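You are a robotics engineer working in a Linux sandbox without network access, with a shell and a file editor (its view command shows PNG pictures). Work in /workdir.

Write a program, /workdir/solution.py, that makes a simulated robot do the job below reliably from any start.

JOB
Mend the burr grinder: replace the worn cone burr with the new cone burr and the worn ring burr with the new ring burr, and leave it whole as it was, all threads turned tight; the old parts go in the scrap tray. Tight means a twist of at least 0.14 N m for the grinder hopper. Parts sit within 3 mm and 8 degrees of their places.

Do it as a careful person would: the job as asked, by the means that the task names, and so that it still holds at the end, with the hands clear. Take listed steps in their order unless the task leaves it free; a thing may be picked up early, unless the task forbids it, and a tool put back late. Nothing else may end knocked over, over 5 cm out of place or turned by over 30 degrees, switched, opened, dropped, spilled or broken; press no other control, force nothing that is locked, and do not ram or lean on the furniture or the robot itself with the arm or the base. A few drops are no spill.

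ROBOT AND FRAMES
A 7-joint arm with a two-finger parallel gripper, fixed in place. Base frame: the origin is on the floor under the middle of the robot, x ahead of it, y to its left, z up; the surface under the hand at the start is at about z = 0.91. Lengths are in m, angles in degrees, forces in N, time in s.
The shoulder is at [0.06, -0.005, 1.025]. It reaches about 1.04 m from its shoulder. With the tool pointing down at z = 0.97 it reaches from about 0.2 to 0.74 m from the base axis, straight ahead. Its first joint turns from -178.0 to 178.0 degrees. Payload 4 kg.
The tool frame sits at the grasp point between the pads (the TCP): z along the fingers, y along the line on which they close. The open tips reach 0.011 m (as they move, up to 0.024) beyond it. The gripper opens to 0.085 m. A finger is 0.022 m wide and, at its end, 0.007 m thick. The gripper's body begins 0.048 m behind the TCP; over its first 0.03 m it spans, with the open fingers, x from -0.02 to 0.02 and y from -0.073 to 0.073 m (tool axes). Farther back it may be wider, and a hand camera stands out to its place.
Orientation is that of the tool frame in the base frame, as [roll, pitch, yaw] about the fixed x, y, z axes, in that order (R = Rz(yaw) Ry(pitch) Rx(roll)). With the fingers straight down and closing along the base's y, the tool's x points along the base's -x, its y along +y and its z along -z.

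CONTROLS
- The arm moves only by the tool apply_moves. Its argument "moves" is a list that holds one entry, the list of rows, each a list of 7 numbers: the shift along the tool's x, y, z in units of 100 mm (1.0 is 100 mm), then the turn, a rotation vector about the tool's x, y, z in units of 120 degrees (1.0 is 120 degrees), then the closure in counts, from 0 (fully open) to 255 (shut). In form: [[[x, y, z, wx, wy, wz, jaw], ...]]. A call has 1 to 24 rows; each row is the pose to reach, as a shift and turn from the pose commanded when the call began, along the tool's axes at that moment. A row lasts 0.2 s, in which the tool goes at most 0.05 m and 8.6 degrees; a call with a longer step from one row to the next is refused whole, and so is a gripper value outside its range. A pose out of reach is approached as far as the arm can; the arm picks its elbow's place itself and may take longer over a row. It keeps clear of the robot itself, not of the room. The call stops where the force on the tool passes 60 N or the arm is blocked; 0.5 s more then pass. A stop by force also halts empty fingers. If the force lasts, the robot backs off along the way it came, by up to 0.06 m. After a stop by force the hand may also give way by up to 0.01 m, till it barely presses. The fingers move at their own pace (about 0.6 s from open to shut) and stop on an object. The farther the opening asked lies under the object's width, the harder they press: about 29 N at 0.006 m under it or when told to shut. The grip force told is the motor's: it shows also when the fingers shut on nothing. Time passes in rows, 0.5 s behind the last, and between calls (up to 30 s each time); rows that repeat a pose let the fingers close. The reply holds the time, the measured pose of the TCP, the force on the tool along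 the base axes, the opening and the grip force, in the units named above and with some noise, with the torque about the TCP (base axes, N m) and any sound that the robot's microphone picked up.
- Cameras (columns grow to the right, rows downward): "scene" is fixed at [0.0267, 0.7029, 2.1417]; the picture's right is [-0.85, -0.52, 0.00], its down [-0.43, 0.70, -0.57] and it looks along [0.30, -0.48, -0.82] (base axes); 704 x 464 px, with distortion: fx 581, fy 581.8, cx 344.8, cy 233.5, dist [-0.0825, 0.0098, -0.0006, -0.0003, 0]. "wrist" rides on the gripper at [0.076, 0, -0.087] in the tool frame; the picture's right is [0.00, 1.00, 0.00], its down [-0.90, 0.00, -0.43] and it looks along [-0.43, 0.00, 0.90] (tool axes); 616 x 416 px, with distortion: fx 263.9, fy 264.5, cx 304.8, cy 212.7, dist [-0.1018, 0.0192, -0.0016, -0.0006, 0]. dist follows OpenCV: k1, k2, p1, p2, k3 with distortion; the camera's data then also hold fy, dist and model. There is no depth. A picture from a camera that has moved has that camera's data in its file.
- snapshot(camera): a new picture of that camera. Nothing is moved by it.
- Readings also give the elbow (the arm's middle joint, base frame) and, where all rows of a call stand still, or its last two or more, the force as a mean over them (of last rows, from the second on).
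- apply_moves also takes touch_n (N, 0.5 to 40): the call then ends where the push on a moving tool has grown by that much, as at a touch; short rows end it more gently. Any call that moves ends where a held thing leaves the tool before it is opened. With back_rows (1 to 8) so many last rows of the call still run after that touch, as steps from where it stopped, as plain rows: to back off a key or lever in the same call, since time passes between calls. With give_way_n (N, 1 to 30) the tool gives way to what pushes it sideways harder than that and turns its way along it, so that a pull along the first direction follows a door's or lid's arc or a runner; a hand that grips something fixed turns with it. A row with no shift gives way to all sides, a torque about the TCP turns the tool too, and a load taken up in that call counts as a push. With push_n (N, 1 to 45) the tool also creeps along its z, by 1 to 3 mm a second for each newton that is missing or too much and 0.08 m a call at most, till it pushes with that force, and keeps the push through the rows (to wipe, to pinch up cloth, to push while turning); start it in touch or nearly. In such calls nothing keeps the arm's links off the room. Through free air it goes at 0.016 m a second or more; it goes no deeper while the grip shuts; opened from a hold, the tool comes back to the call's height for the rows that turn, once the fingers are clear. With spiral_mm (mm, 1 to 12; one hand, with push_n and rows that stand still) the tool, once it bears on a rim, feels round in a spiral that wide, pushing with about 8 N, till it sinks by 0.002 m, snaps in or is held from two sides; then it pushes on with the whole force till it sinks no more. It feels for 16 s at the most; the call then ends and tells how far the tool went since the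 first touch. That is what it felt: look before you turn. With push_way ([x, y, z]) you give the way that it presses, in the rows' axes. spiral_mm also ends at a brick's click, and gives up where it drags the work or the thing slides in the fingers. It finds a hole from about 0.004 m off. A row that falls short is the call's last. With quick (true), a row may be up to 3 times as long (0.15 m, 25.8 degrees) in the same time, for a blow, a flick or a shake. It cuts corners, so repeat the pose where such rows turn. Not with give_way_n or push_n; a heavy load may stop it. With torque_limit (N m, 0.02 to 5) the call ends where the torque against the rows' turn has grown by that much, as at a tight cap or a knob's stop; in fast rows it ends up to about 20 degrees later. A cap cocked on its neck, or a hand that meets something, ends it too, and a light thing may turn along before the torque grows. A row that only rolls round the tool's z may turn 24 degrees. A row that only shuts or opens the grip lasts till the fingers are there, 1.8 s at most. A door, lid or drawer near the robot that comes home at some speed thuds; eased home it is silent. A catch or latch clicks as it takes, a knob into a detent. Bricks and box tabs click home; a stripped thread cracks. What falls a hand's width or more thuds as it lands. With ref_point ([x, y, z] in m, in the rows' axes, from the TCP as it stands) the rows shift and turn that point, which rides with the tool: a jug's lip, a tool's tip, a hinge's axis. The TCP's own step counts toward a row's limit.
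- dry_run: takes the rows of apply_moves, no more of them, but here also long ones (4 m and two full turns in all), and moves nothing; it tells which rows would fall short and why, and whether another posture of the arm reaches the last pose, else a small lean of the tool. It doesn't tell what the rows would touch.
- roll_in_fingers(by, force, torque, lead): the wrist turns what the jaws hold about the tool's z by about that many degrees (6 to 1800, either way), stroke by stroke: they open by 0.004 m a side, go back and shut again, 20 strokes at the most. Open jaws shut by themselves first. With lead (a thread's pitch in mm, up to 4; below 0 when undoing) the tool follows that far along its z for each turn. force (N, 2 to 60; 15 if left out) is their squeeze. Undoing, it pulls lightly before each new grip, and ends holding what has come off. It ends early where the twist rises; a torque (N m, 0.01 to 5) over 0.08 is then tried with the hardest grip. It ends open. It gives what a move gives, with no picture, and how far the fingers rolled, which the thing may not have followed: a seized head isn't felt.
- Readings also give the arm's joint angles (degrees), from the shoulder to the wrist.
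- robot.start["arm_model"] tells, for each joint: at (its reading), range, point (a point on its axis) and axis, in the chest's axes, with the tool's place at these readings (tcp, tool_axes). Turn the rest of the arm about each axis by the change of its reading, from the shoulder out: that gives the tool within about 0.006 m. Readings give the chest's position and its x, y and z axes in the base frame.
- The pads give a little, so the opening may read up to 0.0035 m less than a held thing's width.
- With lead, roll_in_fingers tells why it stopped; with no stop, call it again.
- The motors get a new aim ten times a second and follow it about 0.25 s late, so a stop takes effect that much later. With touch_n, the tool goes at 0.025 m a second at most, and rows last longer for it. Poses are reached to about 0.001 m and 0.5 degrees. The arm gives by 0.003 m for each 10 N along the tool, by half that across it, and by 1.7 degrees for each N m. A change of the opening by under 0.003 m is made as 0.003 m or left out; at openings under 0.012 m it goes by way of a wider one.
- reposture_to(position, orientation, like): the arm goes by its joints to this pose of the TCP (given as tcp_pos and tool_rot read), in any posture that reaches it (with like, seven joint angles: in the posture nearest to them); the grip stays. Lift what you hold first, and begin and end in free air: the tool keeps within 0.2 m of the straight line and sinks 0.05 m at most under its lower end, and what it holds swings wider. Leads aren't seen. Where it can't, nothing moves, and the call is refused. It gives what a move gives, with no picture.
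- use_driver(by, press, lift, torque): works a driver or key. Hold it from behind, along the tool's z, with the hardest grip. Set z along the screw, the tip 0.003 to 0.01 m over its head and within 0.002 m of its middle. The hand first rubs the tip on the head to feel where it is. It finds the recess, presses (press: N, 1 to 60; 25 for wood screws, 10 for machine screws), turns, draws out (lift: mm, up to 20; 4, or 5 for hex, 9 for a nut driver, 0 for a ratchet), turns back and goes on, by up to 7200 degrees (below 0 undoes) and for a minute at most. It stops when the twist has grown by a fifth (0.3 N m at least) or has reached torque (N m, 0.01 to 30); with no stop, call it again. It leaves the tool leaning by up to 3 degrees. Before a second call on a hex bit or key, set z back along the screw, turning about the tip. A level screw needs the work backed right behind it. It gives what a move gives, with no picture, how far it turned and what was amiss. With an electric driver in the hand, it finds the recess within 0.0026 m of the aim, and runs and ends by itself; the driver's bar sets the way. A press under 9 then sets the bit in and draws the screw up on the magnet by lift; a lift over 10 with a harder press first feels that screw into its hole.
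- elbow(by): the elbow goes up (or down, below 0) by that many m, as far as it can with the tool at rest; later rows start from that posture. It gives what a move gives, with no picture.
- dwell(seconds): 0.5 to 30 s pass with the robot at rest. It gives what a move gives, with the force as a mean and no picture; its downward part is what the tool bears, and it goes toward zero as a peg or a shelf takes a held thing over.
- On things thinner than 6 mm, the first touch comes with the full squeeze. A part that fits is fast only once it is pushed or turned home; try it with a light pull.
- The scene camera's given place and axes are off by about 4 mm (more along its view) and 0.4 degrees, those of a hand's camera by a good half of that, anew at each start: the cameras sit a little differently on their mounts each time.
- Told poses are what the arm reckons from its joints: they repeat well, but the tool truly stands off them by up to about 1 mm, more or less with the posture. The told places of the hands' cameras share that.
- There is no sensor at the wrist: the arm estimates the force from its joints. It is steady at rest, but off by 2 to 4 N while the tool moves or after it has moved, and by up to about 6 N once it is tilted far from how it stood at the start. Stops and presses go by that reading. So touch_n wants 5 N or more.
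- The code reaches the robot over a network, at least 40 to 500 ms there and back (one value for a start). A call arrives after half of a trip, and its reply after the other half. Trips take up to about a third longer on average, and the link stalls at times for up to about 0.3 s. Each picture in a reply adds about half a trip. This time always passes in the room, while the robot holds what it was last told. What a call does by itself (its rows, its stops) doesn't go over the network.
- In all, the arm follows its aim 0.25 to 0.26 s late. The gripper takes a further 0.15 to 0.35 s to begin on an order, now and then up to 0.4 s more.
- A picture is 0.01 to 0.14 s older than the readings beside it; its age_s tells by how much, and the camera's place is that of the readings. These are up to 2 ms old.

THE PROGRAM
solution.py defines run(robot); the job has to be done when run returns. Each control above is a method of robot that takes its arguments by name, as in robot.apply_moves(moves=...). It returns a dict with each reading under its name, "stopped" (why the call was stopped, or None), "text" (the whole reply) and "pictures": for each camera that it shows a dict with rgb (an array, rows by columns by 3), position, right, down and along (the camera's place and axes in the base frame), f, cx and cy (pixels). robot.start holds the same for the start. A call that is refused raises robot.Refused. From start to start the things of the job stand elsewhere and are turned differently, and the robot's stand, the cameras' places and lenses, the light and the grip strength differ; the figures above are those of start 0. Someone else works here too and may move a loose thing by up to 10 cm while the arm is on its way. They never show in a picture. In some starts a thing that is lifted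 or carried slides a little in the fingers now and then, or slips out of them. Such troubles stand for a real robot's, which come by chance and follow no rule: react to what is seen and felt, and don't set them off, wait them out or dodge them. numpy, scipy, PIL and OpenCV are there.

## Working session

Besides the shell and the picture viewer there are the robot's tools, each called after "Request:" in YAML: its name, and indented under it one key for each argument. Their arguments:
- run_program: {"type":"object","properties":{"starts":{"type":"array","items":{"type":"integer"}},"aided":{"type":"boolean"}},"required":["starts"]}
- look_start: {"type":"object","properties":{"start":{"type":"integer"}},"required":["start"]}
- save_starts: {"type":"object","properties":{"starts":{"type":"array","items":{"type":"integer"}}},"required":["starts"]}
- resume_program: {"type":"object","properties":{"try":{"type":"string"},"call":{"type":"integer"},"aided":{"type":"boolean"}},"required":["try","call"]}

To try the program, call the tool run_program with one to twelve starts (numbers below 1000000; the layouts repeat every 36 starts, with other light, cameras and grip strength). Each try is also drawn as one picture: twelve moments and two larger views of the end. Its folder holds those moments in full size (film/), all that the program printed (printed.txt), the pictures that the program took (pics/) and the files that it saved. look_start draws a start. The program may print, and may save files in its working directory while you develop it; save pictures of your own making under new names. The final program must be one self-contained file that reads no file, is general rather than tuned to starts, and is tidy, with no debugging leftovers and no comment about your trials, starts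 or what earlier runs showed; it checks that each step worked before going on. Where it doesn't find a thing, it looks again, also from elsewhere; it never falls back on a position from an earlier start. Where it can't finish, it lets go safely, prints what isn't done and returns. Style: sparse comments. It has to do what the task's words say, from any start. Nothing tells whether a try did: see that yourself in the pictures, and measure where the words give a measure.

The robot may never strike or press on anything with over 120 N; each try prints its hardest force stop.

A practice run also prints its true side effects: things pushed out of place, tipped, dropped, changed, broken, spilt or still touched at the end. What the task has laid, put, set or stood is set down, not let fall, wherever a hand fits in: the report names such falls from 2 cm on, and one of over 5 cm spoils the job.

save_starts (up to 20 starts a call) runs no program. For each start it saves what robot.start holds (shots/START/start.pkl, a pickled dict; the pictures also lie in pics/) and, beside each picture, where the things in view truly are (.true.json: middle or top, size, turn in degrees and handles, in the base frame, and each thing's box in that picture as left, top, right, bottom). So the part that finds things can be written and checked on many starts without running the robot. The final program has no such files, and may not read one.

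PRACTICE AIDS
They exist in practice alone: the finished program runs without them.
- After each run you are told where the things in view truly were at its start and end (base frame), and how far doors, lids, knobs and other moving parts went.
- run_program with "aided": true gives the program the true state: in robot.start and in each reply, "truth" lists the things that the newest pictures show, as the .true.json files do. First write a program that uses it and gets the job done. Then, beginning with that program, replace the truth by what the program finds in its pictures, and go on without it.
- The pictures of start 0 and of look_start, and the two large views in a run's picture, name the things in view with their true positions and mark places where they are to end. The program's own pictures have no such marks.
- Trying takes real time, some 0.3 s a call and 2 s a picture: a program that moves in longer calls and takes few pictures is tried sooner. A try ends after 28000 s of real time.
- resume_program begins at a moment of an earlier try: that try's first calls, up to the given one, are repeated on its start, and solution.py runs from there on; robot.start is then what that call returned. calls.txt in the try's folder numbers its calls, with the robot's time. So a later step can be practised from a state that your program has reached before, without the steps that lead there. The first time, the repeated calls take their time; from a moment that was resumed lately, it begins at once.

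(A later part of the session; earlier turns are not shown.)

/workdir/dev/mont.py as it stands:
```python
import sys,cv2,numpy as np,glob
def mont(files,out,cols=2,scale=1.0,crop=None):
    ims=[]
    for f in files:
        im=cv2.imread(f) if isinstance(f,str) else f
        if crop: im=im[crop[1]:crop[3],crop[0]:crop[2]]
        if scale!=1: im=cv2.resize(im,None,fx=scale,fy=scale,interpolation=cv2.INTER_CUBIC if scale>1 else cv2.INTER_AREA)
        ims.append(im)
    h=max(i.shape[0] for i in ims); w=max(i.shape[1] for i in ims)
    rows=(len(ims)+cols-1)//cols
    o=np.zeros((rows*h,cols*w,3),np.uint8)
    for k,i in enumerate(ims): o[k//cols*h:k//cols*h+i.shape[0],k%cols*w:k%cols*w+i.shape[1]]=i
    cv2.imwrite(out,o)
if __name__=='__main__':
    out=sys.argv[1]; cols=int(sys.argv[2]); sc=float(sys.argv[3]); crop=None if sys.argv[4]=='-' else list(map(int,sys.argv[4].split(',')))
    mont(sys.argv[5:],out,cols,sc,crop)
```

```bash
cd /workdir; cat dev/p2*.py dev/p3*.py; cat dev/tail.py dev/build.sh dev/tr.sh
```

```text
# ---------------------------------------------------------------- pictures

def blur(image, sigma):
    return cv2.GaussianBlur(image, (0, 0), sigma)


def sample(image, pixels):
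    """Values of the image at any array of pixel positions; zero outside."""
    flat = np.clip(pixels, -100, 1e4).astype(np.float32).reshape(-1, 2)
    padded = np.resize(flat, (len(flat) // 1000 + 1, 1000, 2))
    values = cv2.remap(image, padded, None, cv2.INTER_LINEAR).reshape(-1, *image.shape[2:])
    return values[:len(flat)].reshape(pixels.shape[:-1] + image.shape[2:])


class View:
    """A picture, its camera, and which of its pixels the gripper leaves clear."""

    def __init__(self, picture, mount=np.zeros(6)):
        self.rgb = np.asarray(picture["rgb"], np.float32)
        self.log = np.log(self.rgb + 12)
        self.soft = blur(self.log, 0.7)
        self.told_rot = np.array([picture["right"], picture["down"], picture["along"]], float)
        self.told_pos = np.array(picture["position"], float)
        self.focal = np.array([picture["f"], picture.get("fy", picture["f"])])
        self.middle = np.array([picture["cx"], picture["cy"]])
        self.dist = np.array(picture.get("dist", [0] * 5), float)
        self.correct(mount)
        self.clear = np.zeros(self.rgb.shape[:2], np.float32)
        self.clear[2:-2, 2:-2] = 1

    def without(self, points):
        """The same view with the solid that has these corners blanked out."""
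        view = copy(self)
        view.clear = cv2.fillConvexPoly(self.clear.copy(), cv2.convexHull(np.int32(self.pixels(points)).reshape(-1, 2)), 0)
        return view

    def hide_gripper(self, pos, rot, half):
        outline = np.array([[-.012, half - .012, -.045], [-.012, half - .002, -.015], [-.012, half - .002, .024],
                            [.012, half - .001, .024], [.012, half + .010, .024], [.013, half + .014, -.012],
                            [.020, half + .040, -.030], [.020, .090, -.060], [-.030, .090, -.070]])
        for side in (1, -1):
            cv2.fillPoly(self.clear, [np.int32(self.pixels(pos + outline * [1, side, 1] @ rot.T))], 0)
        self.clear[int(self.pixels(pos + rot @ [0.02, 0, -0.048])[1]):] = 0

    def correct(self, mount, shift=(0, 0)):
        """Applies the camera's error on its mount (shift and turn, in its own axes) and the arm's."""
        self.pos = self.told_pos + self.told_rot.T @ mount[:3] + at(shift, 0)
        self.rot = spin(mount[3:]) @ self.told_rot

    def pixels(self, points):
        c = (np.asarray(points) - self.pos) @ self.rot.T
        depth = np.maximum(c[..., 2], 1e-3)
        x, y = np.clip(c[..., 0] / depth, -3, 3), np.clip(c[..., 1] / depth, -3, 3)
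        r2 = x * x + y * y
        k1, k2, p1, p2, k3 = self.dist
        near = np.minimum(r2, 3)
        gain = 1 + near * (k1 + near * (k2 + near * k3))
        u = x * gain + 2 * p1 * x * y + p2 * (r2 + 2 * x * x)
        v = y * gain + 2 * p2 * x * y + p1 * (r2 + 2 * y * y)
        return np.stack([u, v], -1) * self.focal + self.middle

    def onto(self, points, z):
        """Where the rays through these points meet the level z."""
        rays = points - self.pos
        return self.pos + rays * ((z - self.pos[2]) / np.minimum(rays[..., 2:], -1e-3))

    def sees(self, points):
        return sample(self.clear, self.pixels(points)) > 0.99

    def colours(self, points):
        return sample(self.rgb, self.pixels(points))


class Grid:
    """A square raster on a level plane."""

    def __init__(self, middle, half, step, z=COUNTER):
        self.step, self.z = step, z
        self.origin = np.asarray(middle)[:2] - half
        ticks = np.arange(int(2 * half / step) + 1) * step
        x, y = np.meshgrid(self.origin[0] + ticks, self.origin[1] + ticks)
        self.points = np.dstack([x, y, np.full_like(x, z)])
        self.xy = self.points[..., :2]

    def cells(self, points):
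        return (np.asarray(points)[..., :2] - self.origin) / self.step

    def silhouette(self, view, corners):
        hull = cv2.convexHull(np.int32(self.cells(view.onto(corners, self.z))))
        return cv2.fillConvexPoly(np.zeros(self.xy.shape[:2], np.uint8), hull, 1) > 0

    def texture(self, view):
        """The view laid on the plane: its fine detail, its colours and where it is usable."""
        pixels = view.pixels(self.points)
        log = sample(view.log, pixels)
        usable = (sample(view.clear, pixels) > 0.99) & (log.min(2) < np.log(250))
        weight = usable.astype(np.float32)
        grey = log.mean(2)
        detail = (blur(grey, 0.6) - blur(grey * weight, 2.5) / (blur(weight, 2.5) + 1e-6)) * weight
        return detail, log, usable


def calibrate(views):
    """The hand camera's mount error, from patches of the counter that several views share."""
    grid = Grid(np.mean([v.pos for v in views], 0), 0.35, 0.0015)
    flats = [grid.texture(v) for v in views]
    size, reach, pairs = 10, 7, []
    for (i, (a, _, ok_a)), (j, (b, _, ok_b)) in combinations(enumerate(flats), 2):
        both = cv2.erode(np.uint8(ok_a & ok_b), np.ones((2 * size + 5,) * 2), borderValue=0)
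        here, there = [], []
        for r, c in product(range(size + reach, len(a) - size - reach, 16), repeat=2):
            if not both[r, c]:
                continue
            wide = size + reach
            score = cv2.matchTemplate(b[r - wide:r + wide + 1, c - wide:c + wide + 1],
                                      a[r - size:r + size + 1, c - size:c + size + 1], cv2.TM_CCOEFF_NORMED)
            _, best, _, (x, y) = cv2.minMaxLoc(score)
            if best < 0.7 or min(x, y) == 0 or max(x, y) == 2 * reach:
                continue
            lines = np.array([score[y, x - 1:x + 2], score[y - 1:y + 2, x]])
            bend = 2 * best - lines[:, 0] - lines[:, 2]
            if bend.min() > 0.04:
                shift = np.array([x, y]) - reach + (lines[:, 2] - lines[:, 0]) / (2 * bend)
                here.append(grid.points[r, c])
                there.append(grid.points[r, c] + at(shift * grid.step, 0))
        if here:
            pairs.append([(views[k], (np.array(p) - views[k].pos) @ views[k].rot.T) for k, p in ((i, here), (j, there))])

    def misfit(x):
        for view, shift in zip(views, x[6:].reshape(-1, 2)):
            view.correct(x[:6], shift)
        gaps = []
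        for (a, p), (b, q) in pairs:
            seen = (a.onto(a.pos + p @ a.rot, COUNTER) - b.pos) @ b.rot.T
            gaps.append((seen[:, :2] / seen[:, 2:] - q[:, :2] / q[:, 2:]).ravel() / 0.0007)
        return np.concatenate(gaps)

    spread = np.r_[[0.001] * 3, [0.115] * 3, [0.0002] * 2 * len(views)]
    x = np.zeros(len(spread))
    for limit in (20, 3, 1.5):
        weight = 1 / np.hypot(1, misfit(x) / limit) ** 2
        x = least_squares(lambda x: np.r_[misfit(x) * weight, x / spread], x, x_scale=spread, max_nfev=6).x
    misfit(x)
    return x[:6]


# ---------------------------------------------------------------- outlines

def circle(radius, z, arcs=24):
    """An outline: points and their outward normals, in short runs."""
    normals = np.array([at(unit(a), 0) for a in np.arange(arcs * 4) * 90 / arcs]).reshape(arcs, 4, 3)
    return np.stack([normals * radius + UP * z, normals])


def line(start, end, z, runs=1):
    points = np.linspace(at(start, z), at(end, z), runs * 4).reshape(runs, 4, 3)
    normal = at(unit(heading(np.subtract(end, start)) - 90), 0)
    return np.stack([points, np.broadcast_to(normal, points.shape)])


def join(*outlines):
    return np.concatenate(outlines, 1)


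def box(back, front, half, z, corner=0.008):
    a, b, c = back + corner, front - corner, half - corner
    return join(line((a, -half), (b, -half), z, 5), line((front, -c), (front, c), z, 5),
                line((b, half), (a, half), z, 5), line((back, c), (back, -c), z, 5))


def sharpness(views, outline, places, rot=np.eye(3), half=0.15):
    """How well the pictures' edges follow the outline at each place, from 0 to 1."""
    places = np.asarray(places, float)
    points, normals = places[..., None, None, :] + outline[0] @ rot.T, outline[1] @ rot.T
    total, count = 0.0, 0.0
    for view in views:
        step = normals * np.linalg.norm(places.reshape(-1, 3).mean(0) + outline[0, 0, 0] * UP - view.pos) / view.focal[0]
        outer, inner = view.pixels(points + step), view.pixels(points - step)
        jump = np.linalg.norm((sample(view.soft, outer) - sample(view.soft, inner)).mean(-2), axis=-1)
        seen = np.minimum(sample(view.clear, outer), sample(view.clear, inner)).min(-1)
        total = total + (seen * jump / (jump + half)).sum(-1)
        count = count + seen.sum(-1)
    return total / np.maximum(count, 0.4 * outline.shape[1] * len(views))


def climb(score, start, steps, reach=100):
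    """The arguments of score's nearest maximum, at most so many steps from the start, and its value."""
    start = np.asarray(start, float)
    zero = np.zeros(len(start))
    best = minimize(lambda x: -score(start + x * steps), zero, method="Nelder-Mead", bounds=[(-reach, reach)] * len(start),
                    options={"initial_simplex": np.vstack([zero, np.eye(len(start))]), "xatol": 0.03, "fatol": 1e-3})
    return start + best.x * steps, -best.fun


def fit_level(views, outline, guess, reach, rot=np.eye(3), step=0.001):
    """The best place for an upright outline within reach of the guess, and its sharpness."""
    places = Grid(guess, reach, step, guess[2]).points.reshape(-1, 3)
    scores = np.concatenate([sharpness(views, outline, part, rot)
                             for part in np.array_split(places, len(places) // 500 + 1)])
    xy, score = climb(lambda xy: sharpness(views, outline, at(xy, guess[2]), rot), places[scores.argmax(), :2],
                      step / 2, 6)
    return at(xy, guess[2]), score


def fit_free(views, outline, guess, reach, heights=(-0.004, 0, 0.004)):
    """As fit_level, with the height left free as well."""
    place, _ = max((fit_level(views, outline, guess + UP * dz, reach, step=0.0015) for dz in heights),
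                   key=lambda fit: fit[1])
    return climb(lambda p: sharpness(views, outline, p), place, np.array([0.0006, 0.0006, 0.0015]), 6)


def peaks(values, radius, count):
    """Row and column of the highest local maxima."""
    values = values.astype(np.float32)
    rows, columns = np.nonzero(values >= cv2.dilate(values, np.ones((2 * radius + 1,) * 2)))
    order = np.argsort(-values[rows, columns])[:count]
    return list(zip(rows[order], columns[order]))


HOPPER_RIM = join(circle(0.0294, 0.078), circle(0.0263, 0.078))
RING_RIM = join(circle(0.0219, 0.026), circle(0.0191, 0.026))
CONE_TOP = circle(0.0071, 0.044, 12)
CONE_OUTLINE = join(CONE_TOP, circle(0.012, 0.008, 12))
RING_FOOT = join(circle(0.0219, 0.026), circle(0.0148, 0.026))
BODY = join(box(-0.0625, 0.0625, 0.058, -0.006, 0.012), box(-0.090, 0.065, 0.0615, -0.142))


# ---------------------------------------------------------------- the grinder

def hopper_contrast(view, places):
    """For a distant view: high where a dark hopper stands in the middle of a plain, pale deck."""
    toward = view.pos[:2] - places[..., :2]
    toward = toward / np.linalg.norm(toward, axis=-1, keepdims=True)

    def grey(spots):
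        values = []
        for angle, radius, z in spots:
            xy = places[..., :2] + toward @ axes(angle).T * radius
            pixels = view.pixels(np.concatenate([xy, np.full_like(xy[..., :1], DECK + z)], -1))
            values.append(np.where(sample(view.clear, pixels) > 0.99, sample(view.soft, pixels).mean(-1), np.nan))
        return np.sort(values, 0)

    deck = grey(product(range(-75, 76, 25), (0.039, 0.048), [0]))
    wall = grey(product(range(-60, 61, 20), [0.022], (0.012, 0.019)))
    contrast = deck[1] - wall[-2] - 0.5 * (deck[-2] - deck[1]) - 0.5 * (wall[-2] - wall[1])
    return np.nan_to_num(contrast, nan=-1)


def body_yaw(views, xy):
    """The direction from the grinder's front to its back."""
    def score(yaw):
        return sharpness(views, BODY, at(xy, DECK), turned(np.ravel(yaw)[0]))
    return climb(score, [max(range(0, 360, 3), key=score)], 1.0)[0][0]


def fit_body(views, xy, yaw):
    """Place and yaw of the grinder's outline; they repeat well, but are not centred exactly on the seat."""
    place, _ = fit_level(views, BODY, at(xy, DECK), 0.03, turned(yaw), 0.002)
    best, _ = climb(lambda p: sharpness(views, BODY, p[:3], turned(p[3])), [*place, yaw],
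                    np.array([0.0006, 0.0006, 0.0015, 1.0]), 8)
    return best[:2], best[3]


def guess_grinder(view):
    """From a distant view: pairs of merit and rough place of the hopper's axis."""
    grid = Grid(SHOULDER + [0.3, 0, 0], 0.66, 0.004, DECK)
    near = (np.linalg.norm(grid.xy - SHOULDER[:2], axis=-1) < 0.64) & view.sees(grid.points)
    scores = np.full(near.shape, -1.0)
    scores[near] = hopper_contrast(view, grid.points[near])
    outline, guesses = join(BODY, circle(0.0294, 0.078, 12), circle(0.0294, 0, 8)), []
    for cell in peaks(scores, 6, 4):
        best, sharp = climb(lambda p: sharpness([view], outline, at(p, DECK), turned(p[2])),
                            [*grid.xy[cell], body_yaw([view], grid.xy[cell])], np.array([0.002, 0.002, 3]))
        guesses.append((sharp + 0.25 * scores[cell], best[:2]))
    return guesses


def spot_hopper(views):
    """From a round of close views: the foot of the hopper on the grinder, and the sharpness of its rim."""
    grid = Grid(np.mean([v.pos for v in views], 0), 0.25, 0.002, DECK + 0.078)
    seen = np.array([v.sees(grid.points) for v in views])
    grey = np.array([sample(v.soft, v.pixels(grid.points)).mean(-1) for v in views])
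    palest = np.float32(np.where(seen.any(0), (grey * seen).max(0), np.median(grey[seen])))
    darkness = blur(palest, 0.035 / grid.step) - blur(palest, 0.012 / grid.step)
    return max((fit_free(views, HOPPER_RIM, at(grid.xy[cell], DECK), 0.018) for cell in peaks(darkness, 15, 3)),
               key=lambda fit: fit[1])


# ======================================================== development tracing
import pickle as _pickle, time as _time, traceback as _tb
_LOG = []
_TRUTH = {}
_REC = []
_NAMES = {'hopper': 'grinder hopper'}
_STATE = {'clock': 0.0, 'depth': 0, 'n': 0}
def _say(*a):
    _LOG.append('%4d %6.1f ' % (_STATE['n'], _STATE['clock']) + '  ' * _STATE['depth'] + ' '.join(str(x) for x in a))
def _mm(v): return np.round(np.asarray(v, float) * 1000, 1).tolist()
class _Proxy:
    def __init__(s, robot):
        s._r = robot; s.Refused = robot.Refused; s.start = robot.start; s._note('start', {}, robot.start)
    def _note(s, name, kw, r):
        _STATE['clock'] = r.get('clock', _STATE['clock'])
        for t in r.get('truth') or []:
            if 'centre' in t and 'size' in t:
                o = _TRUTH.get(t['name'])
                if o and t['name'] in ('burr grinder', 'grinder leaflet', 'scrap tray', 'spares pad') and (np.linalg.norm(np.subtract(o['centre'], t['centre'])) > 0.0019 or abs(wrap(o['yaw'] - t['yaw'])) > 1.5):
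                    _say('!! MOVED', t['name'], o['centre'], o['yaw'], '->', t['centre'], t['yaw'])
                _TRUTH[t['name']] = t
        c = dict(r)
        if name == 'dry_run' and 'fall short' in r['text']: _say('. dry', r['text'][:110])
        if name != 'start' and c.get('pictures'): c['pictures'] = {k: {a: b for a, b in p.items() if a != 'rgb'} for k, p in c['pictures'].items()}
        _REC.append((name, kw, c))
        st = r.get('stopped')
        if name == 'elbow': _say('. elbow', r['joint angles'][:3], r['elbow'])
        elif st or name == 'roll_in_fingers': _say('.', name, {k: v for k, v in kw.items() if k != 'moves'}, (st or '')[:75].replace('stopped in ', ''), _mm(r['tcp_pos']), r.get('fingers rolled', ''))
        for k in r:
            if ('sound' in k or 'hear' in k) and r[k]: _say('!! SOUND', r[k])
    def __getattr__(s, name):
        def call(**kw):
            _STATE['n'] += 1
            r = getattr(s._r, name)(**kw); s._note(name, kw, r); return r
        return call
def _vs(part):
    p = part.pose; t = _TRUTH.get(_NAMES.get(part.name, part.name))
    o = '%s %s tilt %.0f>%.0f sc %.2f %s' % (part.name, _mm(p.middle), p.tilt, heading(p.axis), p.score, 'steady' if part.steady else '')
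    return o + (' err %s true tilt %s yaw %s' % (_mm(p.middle - t['centre']), t['tilt'], t['yaw']) if t else '')
def _trace(cls, name, after=None, enter=False):
    f = getattr(cls, name)
    def g(self, *a, **k):
        if enter: _say(name, *[x.name if isinstance(x, Part) else '' for x in a])
        _STATE['depth'] += enter
        try: r = f(self, *a, **k)
        except Exception as e:
            if not getattr(e, 'told', 0): e.told = 1; _say('!! %s in %s: %s' % (type(e).__name__, name, e))
            raise
        finally: _STATE['depth'] -= enter
        if after: _say('  ' * enter + name + ':', after(self, r, *a))
        return r
    setattr(cls, name, g)
def _G(j, p): return _mm((np.asarray(p)[:2] - j.room.axis) @ axes(j.room.yaw))
def _st(j): g = j.hand.goal; return 'G%s z%.1f twist %.0f tilt %s w%.1f' % (_G(j, j.hand.pos), j.hand.pos[2] * 1000, g.twist, np.round(g.tilt).tolist(), j.hand.width * 1000)
def _gr(j):
    t = _TRUTH.get('burr grinder')
    return '%s yaw %.1f' % (_mm(j.room.axis), j.room.yaw) + (' err %s %.1f' % (_mm(j.room.axis - t['centre'][:2] - 0.0125 * unit(t['yaw'] + 90)), wrap(j.room.yaw - t['yaw'] - 90)) if t else '')
def _lf(j):
    t = _TRUTH.get('grinder leaflet'); b = j.room.leaflet; e = b.middle - b.rot @ [0.08, 0, 0.15]
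    return 'edge G%s half %.0f' % (_G(j, e), b.half[1] * 1000) + (' vs true centre %s yaw err %.0f' % (_mm((e[:2] - t['centre'][:2]) @ axes(t['yaw'] + 90)), wrap(heading(b.rot[:, 0]) - t['yaw'] - 90)) if t else '')
for _n in ('take_off_hopper', 'scrap', 'fit_burr', 'fit_hopper', 'recover', 'let_go', 'find', 'unscrew', 'seek_tray'): _trace(Job, _n, None, True)
_trace(Job, 'find_grinder', lambda j, r: _gr(j), True)
_trace(Job, 'look_around', lambda j, r: _lf(j), True)
_trace(Job, 'survey', lambda j, r, *a: 'at G%s z%.0f ' % (_G(j, j.hand.pos), j.hand.pos[2] * 1000) + ''.join('\n' + ' ' * 20 + _vs(p) for p in r))
_trace(Job, 'take', lambda j, r, *a: _st(j) + ' lean %.1f' % j.hand.goal.lean + ' load %s' % _mm(j.hand.load.foot), True)
_trace(Job, 'set_aside', lambda j, r: _st(j), True)
_trace(Job, 'lower', lambda j, r, s: '%s %s miss %.1f' % (r, _st(j), (j.hand.pos[2] - s.pos[2]) * 1000))
def _inhand(j):
    t = _TRUTH.get(_NAMES.get(j.held.name, j.held.name)); g = _TRUTH.get('burr grinder')
    return ' true: off %s h %.1f tilt %s yaw %s' % (_mm(np.subtract(t['centre'][:2], g['centre'][:2]) - 0.0125 * unit(g['yaw'] + 90)), (t['foot_top_z'][0] - DECK) * 1000, t['tilt'], t['yaw']) if t and g else ''
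_trace(Job, 'onto_seat', lambda j, r, *a: '%s h %.1f' % (_st(j), j.height_on_seat() * 1000) + (_inhand(j) if 'truth' in j.robot.start and j.hand.look() else ''))
_trace(Hand, 'press', lambda h, r, *a: '%s z %.1f yaw %.1f f %s t %s' % (a, h.pos[2] * 1000, h.stance.yaw, np.round(h.now['contact_force'], 1).tolist(), np.round(h.now['ft_torque'], 2).tolist()))
_trace(Job, 'cross', lambda j, r, g: _st(j) + ' wall %.0f j1 %.0f j3 %.0f' % (j.room.wall_gaps([g], j.hand.width)[0] * 1000, *j.hand.now['joint angles'][0:3:2]))
_trace(Hand, 'plain_posture', lambda h, r, *a: h.now['joint angles'])
_trace(Job, 'work_in', lambda j, r, *a: '%s %s h %.1f' % (r, _st(j), j.height_on_seat() * 1000))
_trace(Job, 'note_deck', lambda j, r: '')
_trace(Job, 'centre_seat', lambda j, r: _gr(j))
_trace(Job, 'follow_grinder', lambda j, r: _gr(j))
_trace(Job, 'feel_for', lambda j, r, p: '%s %s' % (r if r is None else round(r * 1000, 1), (j.hand.look() if 'truth' in j.robot.start else 0, _vs(p))[1]))
_trace(Job, 'lifts_off', lambda j, r: r)
_trace(Room, 'tray_under', lambda j, r, *a: r)
_trace(Room, 'find_tray', lambda m, r, *a: '%s ' % r + ((lambda t: 'err %s %.0f' % (_mm(m.tray.middle[:2] - t['centre'][:2]), wrap(heading(m.tray.rot[:, 0]) - t['yaw'], 180)) if t else '')(_TRUTH.get('scrap tray')) if r else ''))
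_run = run
def run(robot):
    try: (globals().get('experiment') or _run)(_Proxy(robot))
    except Exception: _say(_tb.format_exc()); print(_tb.format_exc()[-700:])
    finally:
        open('trace.txt', 'w').write('\n'.join(_LOG) + '\n')
        if not globals().get('_REPLAY'): _pickle.dump(_REC, open('rec.pkl', 'wb'))
        print(_STATE['n'], 'calls', '|'.join(l[l.index('!!'):][:90] for l in _LOG if '!!' in l and 'purpose' not in l and 'DROP' not in l and 'SOUND' not in l)[:500])
#!/bin/bash
# build.sh [final | extra.py]
cd /workdir
if [ "$1" = final ]; then cat dev/p[0-9]_*.py > solution.py; else cat dev/p[0-9]_*.py dev/tail.py $1 > solution.py; fi
python -m py_compile solution.py && wc -l solution.py; rm -rf __pycache__
#!/bin/bash
# tr.sh run from to [exclude]
awk -v a=$2 -v b=$3 '{ if (substr($0,1,4) ~ /[0-9]/) n=substr($0,1,4)+0; if (n>=a && n<=b) print }' /workdir/runs/$1/trace.txt | grep -vE "${4:-find_tray}" | sed 's/  */ /g; s/the force on the tool changed by as much as was asked; th[a-z]*//; s/apply_moves //; s/tilt \[-*0.0, -*0.0\]//' | cut -c1-${5:-150}
```

```bash
cd /workdir; grep -n '!!' runs/030_start88/trace.txt | cut -c1-170 | head -50; echo; grep -n '!!' runs/030_start89/trace.txt | cut -c1-170 | head -50;  echo; grep -n '!!' runs/030_start94/trace.txt | cut -c1-190 | head -60; cat dev/lib.py; cat dev/x_drop.py
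```

```text
21:  55  170.4     !! DROP hopper G[-120.9, 233.9] z1016.7 twist 390 tilt [0.0, 0.0] w70.7
22:  55  170.4     !! Mishap in cross: dropped on purpose
39:  84  227.8   !! DROP worn ring burr G[-0.2, -0.2] z1158.7 twist 176 tilt [0, 0] w55.6
40:  84  227.8   !! Mishap in cross: dropped on purpose
61: 115  295.8   !! SOUND thud
62: 116  298.5   !! DROP worn cone burr G[-7.6, -113.8] z1084.0 twist 176 tilt [0, 0] w25.6
63: 116  298.5   !! Mishap in cross: dropped on purpose
78: 141  356.5     !! Mishap in take: the hand met something beside the worn cone burr
89: 158  392.0     !! Mishap in take: the hand met something beside the worn cone burr
110: 194  474.7     !! Mishap in take: the hand met something beside the worn cone burr
123: 212  515.0     !! Mishap in take: the hand met something beside the worn cone burr
136: 231  555.2     !! Mishap in take: the hand met something beside the worn cone burr
149: 250  594.4     !! Mishap in take: the hand met something beside the worn cone burr
160: 267  630.1     !! Mishap in take: the hand met something beside the worn cone burr

22:  57  162.6     !! SOUND thud
23:  58  165.2     !! DROP hopper G[-57.2, 122.9] z1066.5 twist 380 tilt [0.0, 0.0] w70.7
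24:  58  165.2     !! Mishap in cross: dropped on purpose
41:  87  215.1   !! DROP worn ring burr G[0.0, 0.2] z1158.3 twist 180 tilt [0, 0] w56.0
42:  87  215.1   !! Mishap in cross: dropped on purpose
64: 118  274.1   !! SOUND thud
65: 119  276.6   !! DROP worn cone burr G[-13.6, -86.8] z1134.8 twist 180 tilt [0, 0] w25.5
66: 119  276.6   !! Mishap in cross: dropped on purpose
92: 154  328.1     !! Mishap in take: the hand met something beside the worn cone burr
119: 190  379.2     !! Mishap in take: the hand met something beside the worn cone burr
146: 224  427.2     !! Mishap in take: the hand met something on its way down
173: 258  476.5     !! Mishap in take: the hand met something on its way down
200: 292  527.0     !! Mishap in take: the hand met something on its way down
227: 326  575.3     !! Mishap in take: the hand met something on its way down
254: 360  623.4     !! Mishap in take: the hand met something on its way down

24:  50  151.7     !! MOVED scrap tray [0.356, -0.089, 0.924] -62.0 -> [0.347, -0.096, 0.924] -58.0
25:  50  151.7     !! SOUND thud
26:  51  154.4     !! DROP hopper G[60.4, -111.5] z1090.2 twist 340 tilt [0.0, 0.0] w70.9
27:  51  154.4     !! Mishap in cross: dropped on purpose
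45:  88  226.1   !! DROP worn ring burr G[-118.5, -170.9] z998.1 twist 176 tilt [0, 0] w55.4
46:  88  226.1   !! Mishap in cross: dropped on purpose
57: 107  268.6     !! MOVED scrap tray [0.347, -0.096, 0.924] -58.0 -> [0.349, -0.103, 0.924] -60.0
59: 108  269.9   !! MOVED scrap tray [0.349, -0.103, 0.924] -60.0 -> [0.349, -0.103, 0.979] -60.0
60: 109  272.7   !! MOVED scrap tray [0.349, -0.103, 0.979] -60.0 -> [0.379, -0.072, 0.978] 16.0
63: 111  275.3   !! MOVED scrap tray [0.38, -0.073, 0.979] 15.0 -> [0.38, -0.075, 0.975] 15.0
65: 113  278.6   !! MOVED scrap tray [0.38, -0.075, 0.974] 15.0 -> [0.381, -0.083, 0.925] 12.0
73: 126  300.4   !! DROP worn cone burr G[-13.0, -84.7] z1133.3 twist 176 tilt [0, 0] w25.6
74: 126  300.4   !! Mishap in cross: dropped on purpose
108: 188  432.6   !! SOUND thud
109: 188  432.6   !! DROP new cone burr G[-0.3, 0.5] z1154.8 twist 180 tilt [0, 0] w25.6
110: 188  432.6   !! Mishap in cross: dropped on purpose
133: 229  537.3     !! Mishap in take: the hand met something beside the new cone burr
154: 266  614.9     !! Mishap in take: the hand met something beside the new cone burr
172: 302  696.4     !! Mishap in take: the hand met something beside the new cone burr
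206: 362  846.8     !! Mishap in take: the hand met something beside the new cone burr
263: 471 1130.7     !! Lost in find: the new cone burr is not in sight
import pickle,glob,sys,time
sys.path.insert(0,'/workdir/dev')
from mont import mont
for _f in sorted(glob.glob('/workdir/dev/p[0-9]_*.py')): exec(compile(open(_f).read(),_f,'exec'))
STARTS=[1,2,5,6,7,8,9,10,20,23,35]
def load(s): return pickle.load(open(glob.glob(f'/workdir/runs/01[23]_start{s}/log.pkl')[0],'rb'))
def T(e,n):
    r=[t for t in e['truth'] if t['name']==n]
    return r[0] if r else None
def tagged(L,tag): return [e for e in L if e['tag']==tag]
def crop(v,p,half,size=130):
    u=v.pixels(np.array(p)); s=size/(2*half*v.focal[0]/np.linalg.norm(np.array(p)-v.pos))
    M=np.array([[s,0,size/2-s*u[0]],[0,s,size/2-s*u[1]]])
    return cv2.warpAffine(v.rgb[:,:,::-1],M,(size,size),flags=cv2.INTER_CUBIC).clip(0,255).astype(np.uint8)
class H:
    def __init__(s,e): s.pos,s.rot,s.width=e['tcp'],e['rot'],e['width']
def V(e,m=None):
    v=View(e['pic'],np.zeros(6) if m is None else m)
    if e['pic']['rgb'].shape[1]<700: v.hide_gripper(e['tcp'],e['rot'],e['width']/2)
    return v
import json
def shot(s):
    d=pickle.load(open(f'/workdir/shots/{s}/start.pkl','rb'))
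    t=[t for f in glob.glob(f'/workdir/shots/{s}/**/*.true.json',recursive=True) for t in (lambda j: j if isinstance(j,list) else j.get('things',[]))(json.load(open(f)))]
    return d,{x['name']:x for x in t}
np.set_printoptions(precision=2,suppress=True,linewidth=200)
def rec(run):
    d=glob.glob(f'/workdir/runs/{run}*')[0] if not run.startswith('/') else run
    R=pickle.load(open(d+'/rec.pkl','rb')); files=sorted(glob.glob(d+'/pics/*.png')); return d,R,files
def full(run):
    """records with pictures restored; index = call number"""
    d,R,files=rec(run); files=[f for f in files if not f.split('/')[-1].startswith('000_')]
    files.sort(key=lambda f:int(f.split('/')[-1].split('_')[0])); it=iter(files); last=R[0][2]
    for n,kw,r in R[1:]:
        if n=='snapshot':
            for p in r['pictures'].values(): p['file']=next(it)
            r['hand']=last
        elif 'tcp_pos' in r: last=r
    return R
def rview(R,k,mount=np.zeros(6)):
    r=R[k][2]; (cam,p),=r['pictures'].items(); p=dict(p,rgb=cv2.imread(p['file'])[:,:,::-1]); v=View(p,mount); h=r['hand']
    v.tcp=np.array(h['tcp_pos']); v.tool=Rotation.from_euler('xyz',h['tool_rot'],degrees=True).as_matrix()
    if cam=='wrist': v.hide_gripper(v.tcp,v.tool,h['grip_width']/2)
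    v.truth={t['name']:t for t in r.get('truth') or [] if 'size' in t}
    return v
def rround(R,k):
    """the round that ends at call k"""
    ks=[i for i in range(k+1) if R[i][0]=='snapshot'][-4:]; vs=[rview(R,i) for i in ks]; calibrate(vs); return vs
def cases(pat='*'): return [c for f in sorted(glob.glob(f'/workdir/dev/cases/{pat}.pkl')) for c in pickle.load(open(f,'rb'))]
def case(run,k): return [c for c in cases(run) if c['k']==k][0]
def cviews(c):
    vs=[]
    for d in c['views']:
        v=View(dict(d['pic'],rgb=cv2.imread(d['pic']['file'])[:,:,::-1])); v.pos,v.rot=d['pos'],d['rot']; v.tcp=d['tcp']; v.hide_gripper(d['tcp'],d['tool'],0.0425); vs.append(v)
    return vs
# practice only: lets parts go on the way to exercise the recovery
def experiment(robot):
    rng = np.random.default_rng(int(abs(sum(robot.start['joint angles'])) * 1000 + robot.start['pictures']['scene']['rgb'].sum()) + _SEED)
    left = dict(_DROPS); jobs = []; plan = {}
    init = Job.__init__
    def init2(self, r): init(self, r); jobs.append(self)
    Job.__init__ = init2
    go = Hand.go
    def go2(hand, goal, step=0.035, via=()):
        j = jobs[0]
        if hand.load and left.get(j.held.name) and plan.get('armed'):
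            lift = not len(via) and goal.pos[2] > hand.pos[2] + 0.02 and apart(goal.pos, hand.pos) < 0.003
            if lift and rng.random() < 0.25 or len(via) > 1:
                way = [*via, goal]; ends = [hand.stance] + way
                poses = sum([hand.leg(a, b, step) for a, b in zip(ends, ends[1:])], [])
                k = len(poses) - 1 if lift else int(len(poses) * rng.random() ** _BIAS) - 1; k = max(k, 0); poses = poses[:k + 4]
                if len(poses) <= 24:
                    left[j.held.name] -= 1; plan['armed'] = False
                    jaw = int(255 * (1 - min(hand.width + 0.012, 0.085) / 0.0851))
                    rows = [[*map(float, hand.aim_rot.T @ (p - hand.aim_pos) * 10), *map(float, rotvec(hand.aim_rot.T @ r) / 120), 255 if i < k else jaw] for i, (p, r) in enumerate(poses)]
                    hand.now = robot.apply_moves(moves=[rows]); hand.resync(); hand.load = None; hand.jaw = jaw
                    robot.dwell(seconds=2)
                    _say('!! DROP', j.held.name, _st(j))
                    raise Mishap('dropped on purpose')
        return go(hand, goal, step, via)
    Hand.go = go2
    def arm(name, when=lambda *a: True):
        f = getattr(Job, name)
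        def g(self, *a):
            plan['armed'] = when(self, *a)
            try: return f(self, *a)
            finally: plan['armed'] = False
        setattr(Job, name, g)
    arm('onto_seat'); arm('scrap'); arm('take_off_hopper', lambda j: left.get('hopper', 0) > 1)
    find = Job.find; plan['flip'] = rng.random() < _FLIP
    def find2(self, part):
        r = find(self, part)
        if part is self.ring and plan['flip'] and part.pose.tilt < 10:
            plan['flip'] = False; part.pose, part.steady = part.pose.reversed(), False; Job.release = release2; _say('!! FLIP')
        return r
    release = Job.release
    def release2(self): p = self.held; release(self); p.laid = None if rng.random() < 0.3 else p.laid
    Job.find = find2
    for n in _SKIP: setattr(Job, n, lambda self, *a: None)
    _run(robot)
```

```bash
cd /workdir; dev/tr.sh 030_start88 116 215 'find_tray|elbow' 190; echo ------; dev/tr.sh 030_start89 119 230 'find_tray|elbow' 190
```

```text
 116 298.5 !! DROP worn cone burr G[-7.6, -113.8] z1084.0 twist 176 tilt [0, 0] w25.6
 116 298.5 !! Mishap in cross: dropped on purpose
 116 298.5 recover
 117 299.9 scrap worn cone burr 
 117 299.9 find worn cone burr
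 119 304.7 cross: G[-7.3, -113.5] z1169.3 twist 315  w85.1 wall 173 j1 9 j3 15
 126 314.4 survey: at G[-7.5, -114.0] z1169 
 worn cone burr [434.3, -97.1, 924.2] tilt 98>58 sc 1.34 err [0.3, -0.1, 0.2] true tilt 98 yaw 153.0
 127 325.0 cross: G[-17.5, -197.4] z1170.0 twist 45  w85.1 wall 134 j1 27 j3 57
 135 335.9 survey: at G[-17.0, -196.9] z1105 
 worn cone burr [433.9, -96.5, 924.2] tilt 99>57 sc 1.30 err [-0.1, 0.5, 0.2] true tilt 98 yaw 153.0
 135 335.9 take worn cone burr
 138 350.2 cross: G[-11.0, -186.8] z1105.2 twist 250  w38.3 wall 154 j1 5 j3 23
 141 356.5 . {'touch_n': 7} row 4:  [441.3, -87.0, 960.5] 
 141 356.5 !! Mishap in take: the hand met something beside the worn cone burr
 141 356.5 recover
 142 359.0 scrap worn cone burr 
 142 359.0 find worn cone burr
 144 362.8 cross: G[-16.9, -196.1] z1170.0 twist 315  w85.1 wall 153 j1 -3 j3 15
 152 373.7 survey: at G[-17.3, -196.0] z1105 
 worn cone burr [434.0, -96.5, 924.3] tilt 99>57 sc 1.31 err [-0.0, 0.5, 0.3] true tilt 98 yaw 153.0
 152 373.7 take worn cone burr
 155 385.8 cross: G[-10.7, -186.2] z1104.8 twist 70  w37.6 wall 134 j1 25 j3 49
 158 392.0 . {'touch_n': 7} row 4:  [440.9, -86.3, 960.6] 
 158 392.0 !! Mishap in take: the hand met something beside the worn cone burr
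 158 392.0 recover
 159 394.6 scrap worn cone burr 
 159 394.6 find worn cone burr
 161 397.5 cross: G[-17.4, -196.5] z1170.0 twist 45  w84.8 wall 138 j1 24 j3 52
 169 408.3 survey: at G[-17.3, -196.7] z1106 
 new ring burr [434.7, -70.2, 927.0] tilt 0>0 sc 1.56 steady err [-9.3, -360.2, 1.0] true tilt 8 yaw 31.0
 171 422.1 cross: G[30.5, -159.8] z1169.1 twist 315  w84.8 wall 135 j1 1 j3 14
 178 431.7 survey: at G[29.8, -159.9] z1170 
 new ring burr [436.1, -60.0, 927.0] tilt 0>0 sc 1.63 steady err [-7.9, -350.0, 1.0] true tilt 8 yaw 31.0
 worn cone burr [433.4, -96.8, 924.3] tilt 99>57 sc 1.23 err [0.4, 0.2, 0.3] true tilt 98 yaw 153.0
 179 442.8 cross: G[-17.3, -196.9] z1169.5 twist 45  w84.8 wall 138 j1 35 j3 71
 187 453.7 survey: at G[-17.8, -196.8] z1105 
 worn cone burr [433.4, -96.5, 924.4] tilt 99>58 sc 1.30 err [0.4, 0.5, 0.4] true tilt 98 yaw 153.0
 187 453.7 take worn cone burr
 188 453.7 . dry would fall short: row 8, 9, 10, 11 (row 8: joint 6, 7 at its end (1 is at the shoulder); short by 0.001 m and 
 191 468.6 cross: G[-13.5, -190.2] z1105.3 twist 251 tilt [0.0, 20.0] w38.3 wall 81 j1 -0 j3 34
 194 474.7 . {'touch_n': 7} row 3:  [437.7, -90.1, 963.2] 
 194 474.7 !! Mishap in take: the hand met something beside the worn cone burr
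 194 474.7 recover
 195 477.1 scrap worn cone burr 
 195 477.1 find worn cone burr
 197 481.2 cross: G[-18.2, -196.5] z1170.2 twist 315  w84.8 wall 153 j1 4 j3 25
 205 492.1 survey: at G[-18.2, -196.7] z1105 
 new ring burr [435.5, -69.2, 927.0] tilt 0>0 sc 1.56 steady err [-8.5, -359.2, 1.0] true tilt 8 yaw 31.0
 worn cone burr [433.5, -96.5, 924.3] tilt 99>58 sc 1.17 err [0.5, 0.5, 0.3] true tilt 98 yaw 153.0
 205 492.1 take worn cone burr
 209 508.7 cross: G[-9.0, -183.6] z1104.9 twist 70 tilt [0.0, 20.0] w38.0 wall 135 j1 25 j3 35
 212 515.0 . {'touch_n': 7} row 4:  [442.0, -83.7, 957.8] 
 212 515.0 !! Mishap in take: the hand met something beside the worn cone burr
 212 515.0 recover
 213 517.6 scrap worn cone burr 
 213 517.6 find worn cone burr
 215 521.2 cross: G[-17.8, -196.3] z1170.1 twist 45  w85.1 wall 138 j1 16 j3 39
------
 119 276.6 !! DROP worn cone burr G[-13.6, -86.8] z1134.8 twist 180 tilt [0, 0] w25.5
 119 276.6 !! Mishap in cross: dropped on purpose
 119 276.6 recover
 120 277.6 scrap worn cone burr 
 120 277.6 find worn cone burr
 122 282.2 cross: G[-13.5, -86.8] z1170.0 twist 315  w85.1 wall 192 j1 -22 j3 -17
 129 291.5 survey: at G[-13.6, -86.8] z1170 
 new ring burr [334.2, 118.5, 923.0] tilt 0>0 sc 1.79 steady err [-0.8, 2.5, 0.0] true tilt 0 yaw -157.0
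 worn cone burr [537.1, -82.3, 920.0] tilt 98>177 sc 1.50 err [0.1, 0.7, -0.0] true tilt 98 yaw -3.0
 130 301.9 cross: G[37.8, -82.7] z1170.5 twist 45  w85.1 wall 144 j1 4 j3 28
 138 312.5 survey: at G[37.5, -82.6] z1105 
 worn cone burr [537.0, -82.4, 920.3] tilt 98>179 sc 1.30 err [-0.0, 0.6, 0.3] true tilt 98 yaw -3.0
 138 312.5 take worn cone burr
 139 312.5 . dry would fall short: row 9, 10, 11 (row 9: joint 6, 7 at its end (1 is at the shoulder); short by 0.003 m and 69.
 140 312.5 . dry would fall short: row 9, 10, 11 (row 9: joint 6, 7 at its end (1 is at the shoulder); short by 0.003 m and 68.
 141 312.5 . dry would fall short: row 9, 10, 11 (row 9: joint 6, 7 at its end (1 is at the shoulder); short by 0.003 m and 84.
 142 312.5 . dry would fall short: row 8, 9, 10, 11 (row 8: joint 6, 7 at its end (1 is at the shoulder); short by 0.003 m and 
 143 312.5 . dry would fall short: row 9, 10, 11 (row 9: joint 6, 7 at its end (1 is at the shoulder); short by 0.003 m and 83.
 144 312.5 . dry would fall short: row 9, 10, 11 (row 9: joint 6, 7 at its end (1 is at the shoulder); short by 0.003 m and 69.
 145 312.5 . dry would fall short: row 9, 10, 11 (row 9: joint 6, 7 at its end (1 is at the shoulder); short by 0.003 m and 68.
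 146 312.5 . dry would fall short: row 8, 9, 10, 11 (row 8: joint 6, 7 at its end (1 is at the shoulder); short by 0.003 m and 
 147 312.5 . dry would fall short: row 9, 10, 11 (row 9: joint 6, 7 at its end (1 is at the shoulder); short by 0.003 m and 83.
 148 312.5 . dry would fall short: row 9, 10, 11 (row 9: joint 6, 7 at its end (1 is at the shoulder); short by 0.003 m and 84.
 151 321.3 cross: G[37.1, -88.7] z1105.4 twist 279 tilt [0.0, 30.0] w68.3 wall 117 j1 -39 j3 -24
 154 328.1 . {'touch_n': 7} row 6:  [537.7, -88.3, 945.1] 
 154 328.1 !! Mishap in take: the hand met something beside the worn cone burr
 154 328.1 recover
 155 330.5 scrap worn cone burr 
 155 330.5 find worn cone burr
 157 334.2 cross: G[36.7, -82.7] z1170.9 twist 315  w85.1 wall 143 j1 -22 j3 -26
 164 343.4 survey: at G[37.0, -82.7] z1170 
 new ring burr [333.7, 118.4, 923.0] tilt 0>0 sc 1.80 steady err [-1.3, 2.4, 0.0] true tilt 0 yaw -157.0
 worn cone burr [537.1, -81.6, 920.8] tilt 100>176 sc 1.42 err [0.1, 1.4, 0.8] true tilt 98 yaw -3.0
 165 353.1 cross: G[37.7, -82.4] z1170.1 twist 45  w85.1 wall 144 j1 4 j3 28
 173 363.5 survey: at G[36.9, -82.0] z1105 
 worn cone burr [536.8, -82.7, 920.0] tilt 98>179 sc 1.32 err [-0.2, 0.3, 0.0] true tilt 98 yaw -3.0
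 173 363.5 take worn cone burr
 174 363.5 . dry would fall short: row 9, 10, 11 (row 9: joint 6, 7 at its end (1 is at the shoulder); short by 0.003 m and 69.
 175 363.5 . dry would fall short: row 9, 10, 11 (row 9: joint 6, 7 at its end (1 is at the shoulder); short by 0.003 m and 68.
 176 363.5 . dry would fall short: row 9, 10, 11 (row 9: joint 6, 7 at its end (1 is at the shoulder); short by 0.003 m and 84.
 177 363.5 . dry would fall short: row 8, 9, 10, 11 (row 8: joint 6, 7 at its end (1 is at the shoulder); short by 0.003 m and 
 178 363.5 . dry would fall short: row 9, 10, 11 (row 9: joint 6, 7 at its end (1 is at the shoulder); short by 0.003 m and 83.
 179 363.5 . dry would fall short: row 9, 10, 11 (row 9: joint 6, 7 at its end (1 is at the shoulder); short by 0.003 m and 69.
 180 363.5 . dry would fall short: row 9, 10, 11 (row 9: joint 6, 7 at its end (1 is at the shoulder); short by 0.003 m and 68.
 181 363.5 . dry would fall short: row 8, 9, 10, 11 (row 8: joint 6, 7 at its end (1 is at the shoulder); short by 0.003 m and 
 182 363.5 . dry would fall short: row 9, 10, 11 (row 9: joint 6, 7 at its end (1 is at the shoulder); short by 0.003 m and 83.
 183 363.5 . dry would fall short: row 9, 10, 11 (row 9: joint 6, 7 at its end (1 is at the shoulder); short by 0.003 m and 84.
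 184 363.5 . dry would fall short: row 8, 9, 10, 11 (row 8: joint 6, 7 at its end (1 is at the shoulder); short by 0.003 m and 
 187 372.3 cross: G[36.8, -88.8] z1104.6 twist 280 tilt [0.0, 30.0] w68.3 wall 116 j1 -39 j3 -24
 190 379.2 . {'touch_n': 7} row 6:  [537.4, -88.5, 945.0] 
 190 379.2 !! Mishap in take: the hand met something beside the worn cone burr
 190 379.2 recover
 191 381.8 scrap worn cone burr 
 191 381.8 find worn cone burr
 193 385.5 cross: G[37.0, -82.9] z1169.9 twist 315  w85.1 wall 143 j1 -22 j3 -26
 200 394.7 survey: at G[37.0, -83.0] z1170 
 new ring burr [333.8, 118.6, 923.0] tilt 0>0 sc 1.80 steady err [-1.2, 2.6, 0.0] true tilt 0 yaw -157.0
 worn cone burr [537.1, -81.8, 920.9] tilt 100>177 sc 1.44 err [0.1, 1.2, 0.9] true tilt 98 yaw -3.0
 201 404.0 cross: G[37.7, -82.3] z1169.5 twist 45  w85.1 wall 144 j1 4 j3 28
 209 414.4 survey: at G[36.8, -82.1] z1104 
 worn cone burr [537.2, -82.2, 920.1] tilt 98>178 sc 1.28 err [0.2, 0.8, 0.1] true tilt 98 yaw -3.0
 209 414.4 take worn cone burr
 210 414.4 . dry would fall short: row 9, 10, 11 (row 9: joint 6, 7 at its end (1 is at the shoulder); short by 0.003 m and 68.
 211 414.4 . dry would fall short: row 9, 10, 11 (row 9: joint 6, 7 at its end (1 is at the shoulder); short by 0.003 m and 67.
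 212 414.4 . dry would fall short: row 9, 10, 11 (row 9: joint 6, 7 at its end (1 is at the shoulder); short by 0.003 m and 84.
 213 414.4 . dry would fall short: row 9, 10, 11 (row 9: joint 6, 7 at its end (1 is at the shoulder); short by 0.003 m and 83.
 214 414.4 . dry would fall short: row 8, 9, 10, 11 (row 8: joint 6, 7 at its end (1 is at the shoulder); short by 0.003 m and 
 215 414.4 . dry would fall short: row 9, 10, 11 (row 9: joint 6, 7 at its end (1 is at the shoulder); short by 0.003 m and 68.
 216 414.4 . dry would fall short: row 9, 10, 11 (row 9: joint 6, 7 at its end (1 is at the shoulder); short by 0.003 m and 67.
 217 414.4 . dry would fall short: row 9, 10, 11 (row 9: joint 6, 7 at its end (1 is at the shoulder); short by 0.003 m and 83.
 218 414.4 . dry would fall short: row 9, 10, 11 (row 9: joint 6, 7 at its end (1 is at the shoulder); short by 0.003 m and 84.
 219 414.4 . dry would fall short: row 8, 9, 10, 11 (row 8: joint 6, 7 at its end (1 is at the shoulder); short by 0.003 m and 
 220 414.4 . dry would fall short: row 8, 9, 10, 11 (row 8: joint 6, 7 at its end (1 is at the shoulder); short by 0.003 m and 
 223 425.3 cross: G[30.6, -82.6] z1105.1 twist 188 tilt [0.0, -22.0] w38.5 wall 43 j1 -8 j3 2
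 224 427.2 . {'touch_n': 7} row 7:  [529.4, -81.8, 1085.2] 
 224 427.2 !! Mishap in take: the hand met something on its way down
 224 427.2 recover
 225 428.5 scrap worn cone burr 
 225 428.5 find worn cone burr
 227 434.3 cross: G[37.2, -82.6] z1169.8 twist 315  w85.1 wall 143 j1 -21 j3 -24
```

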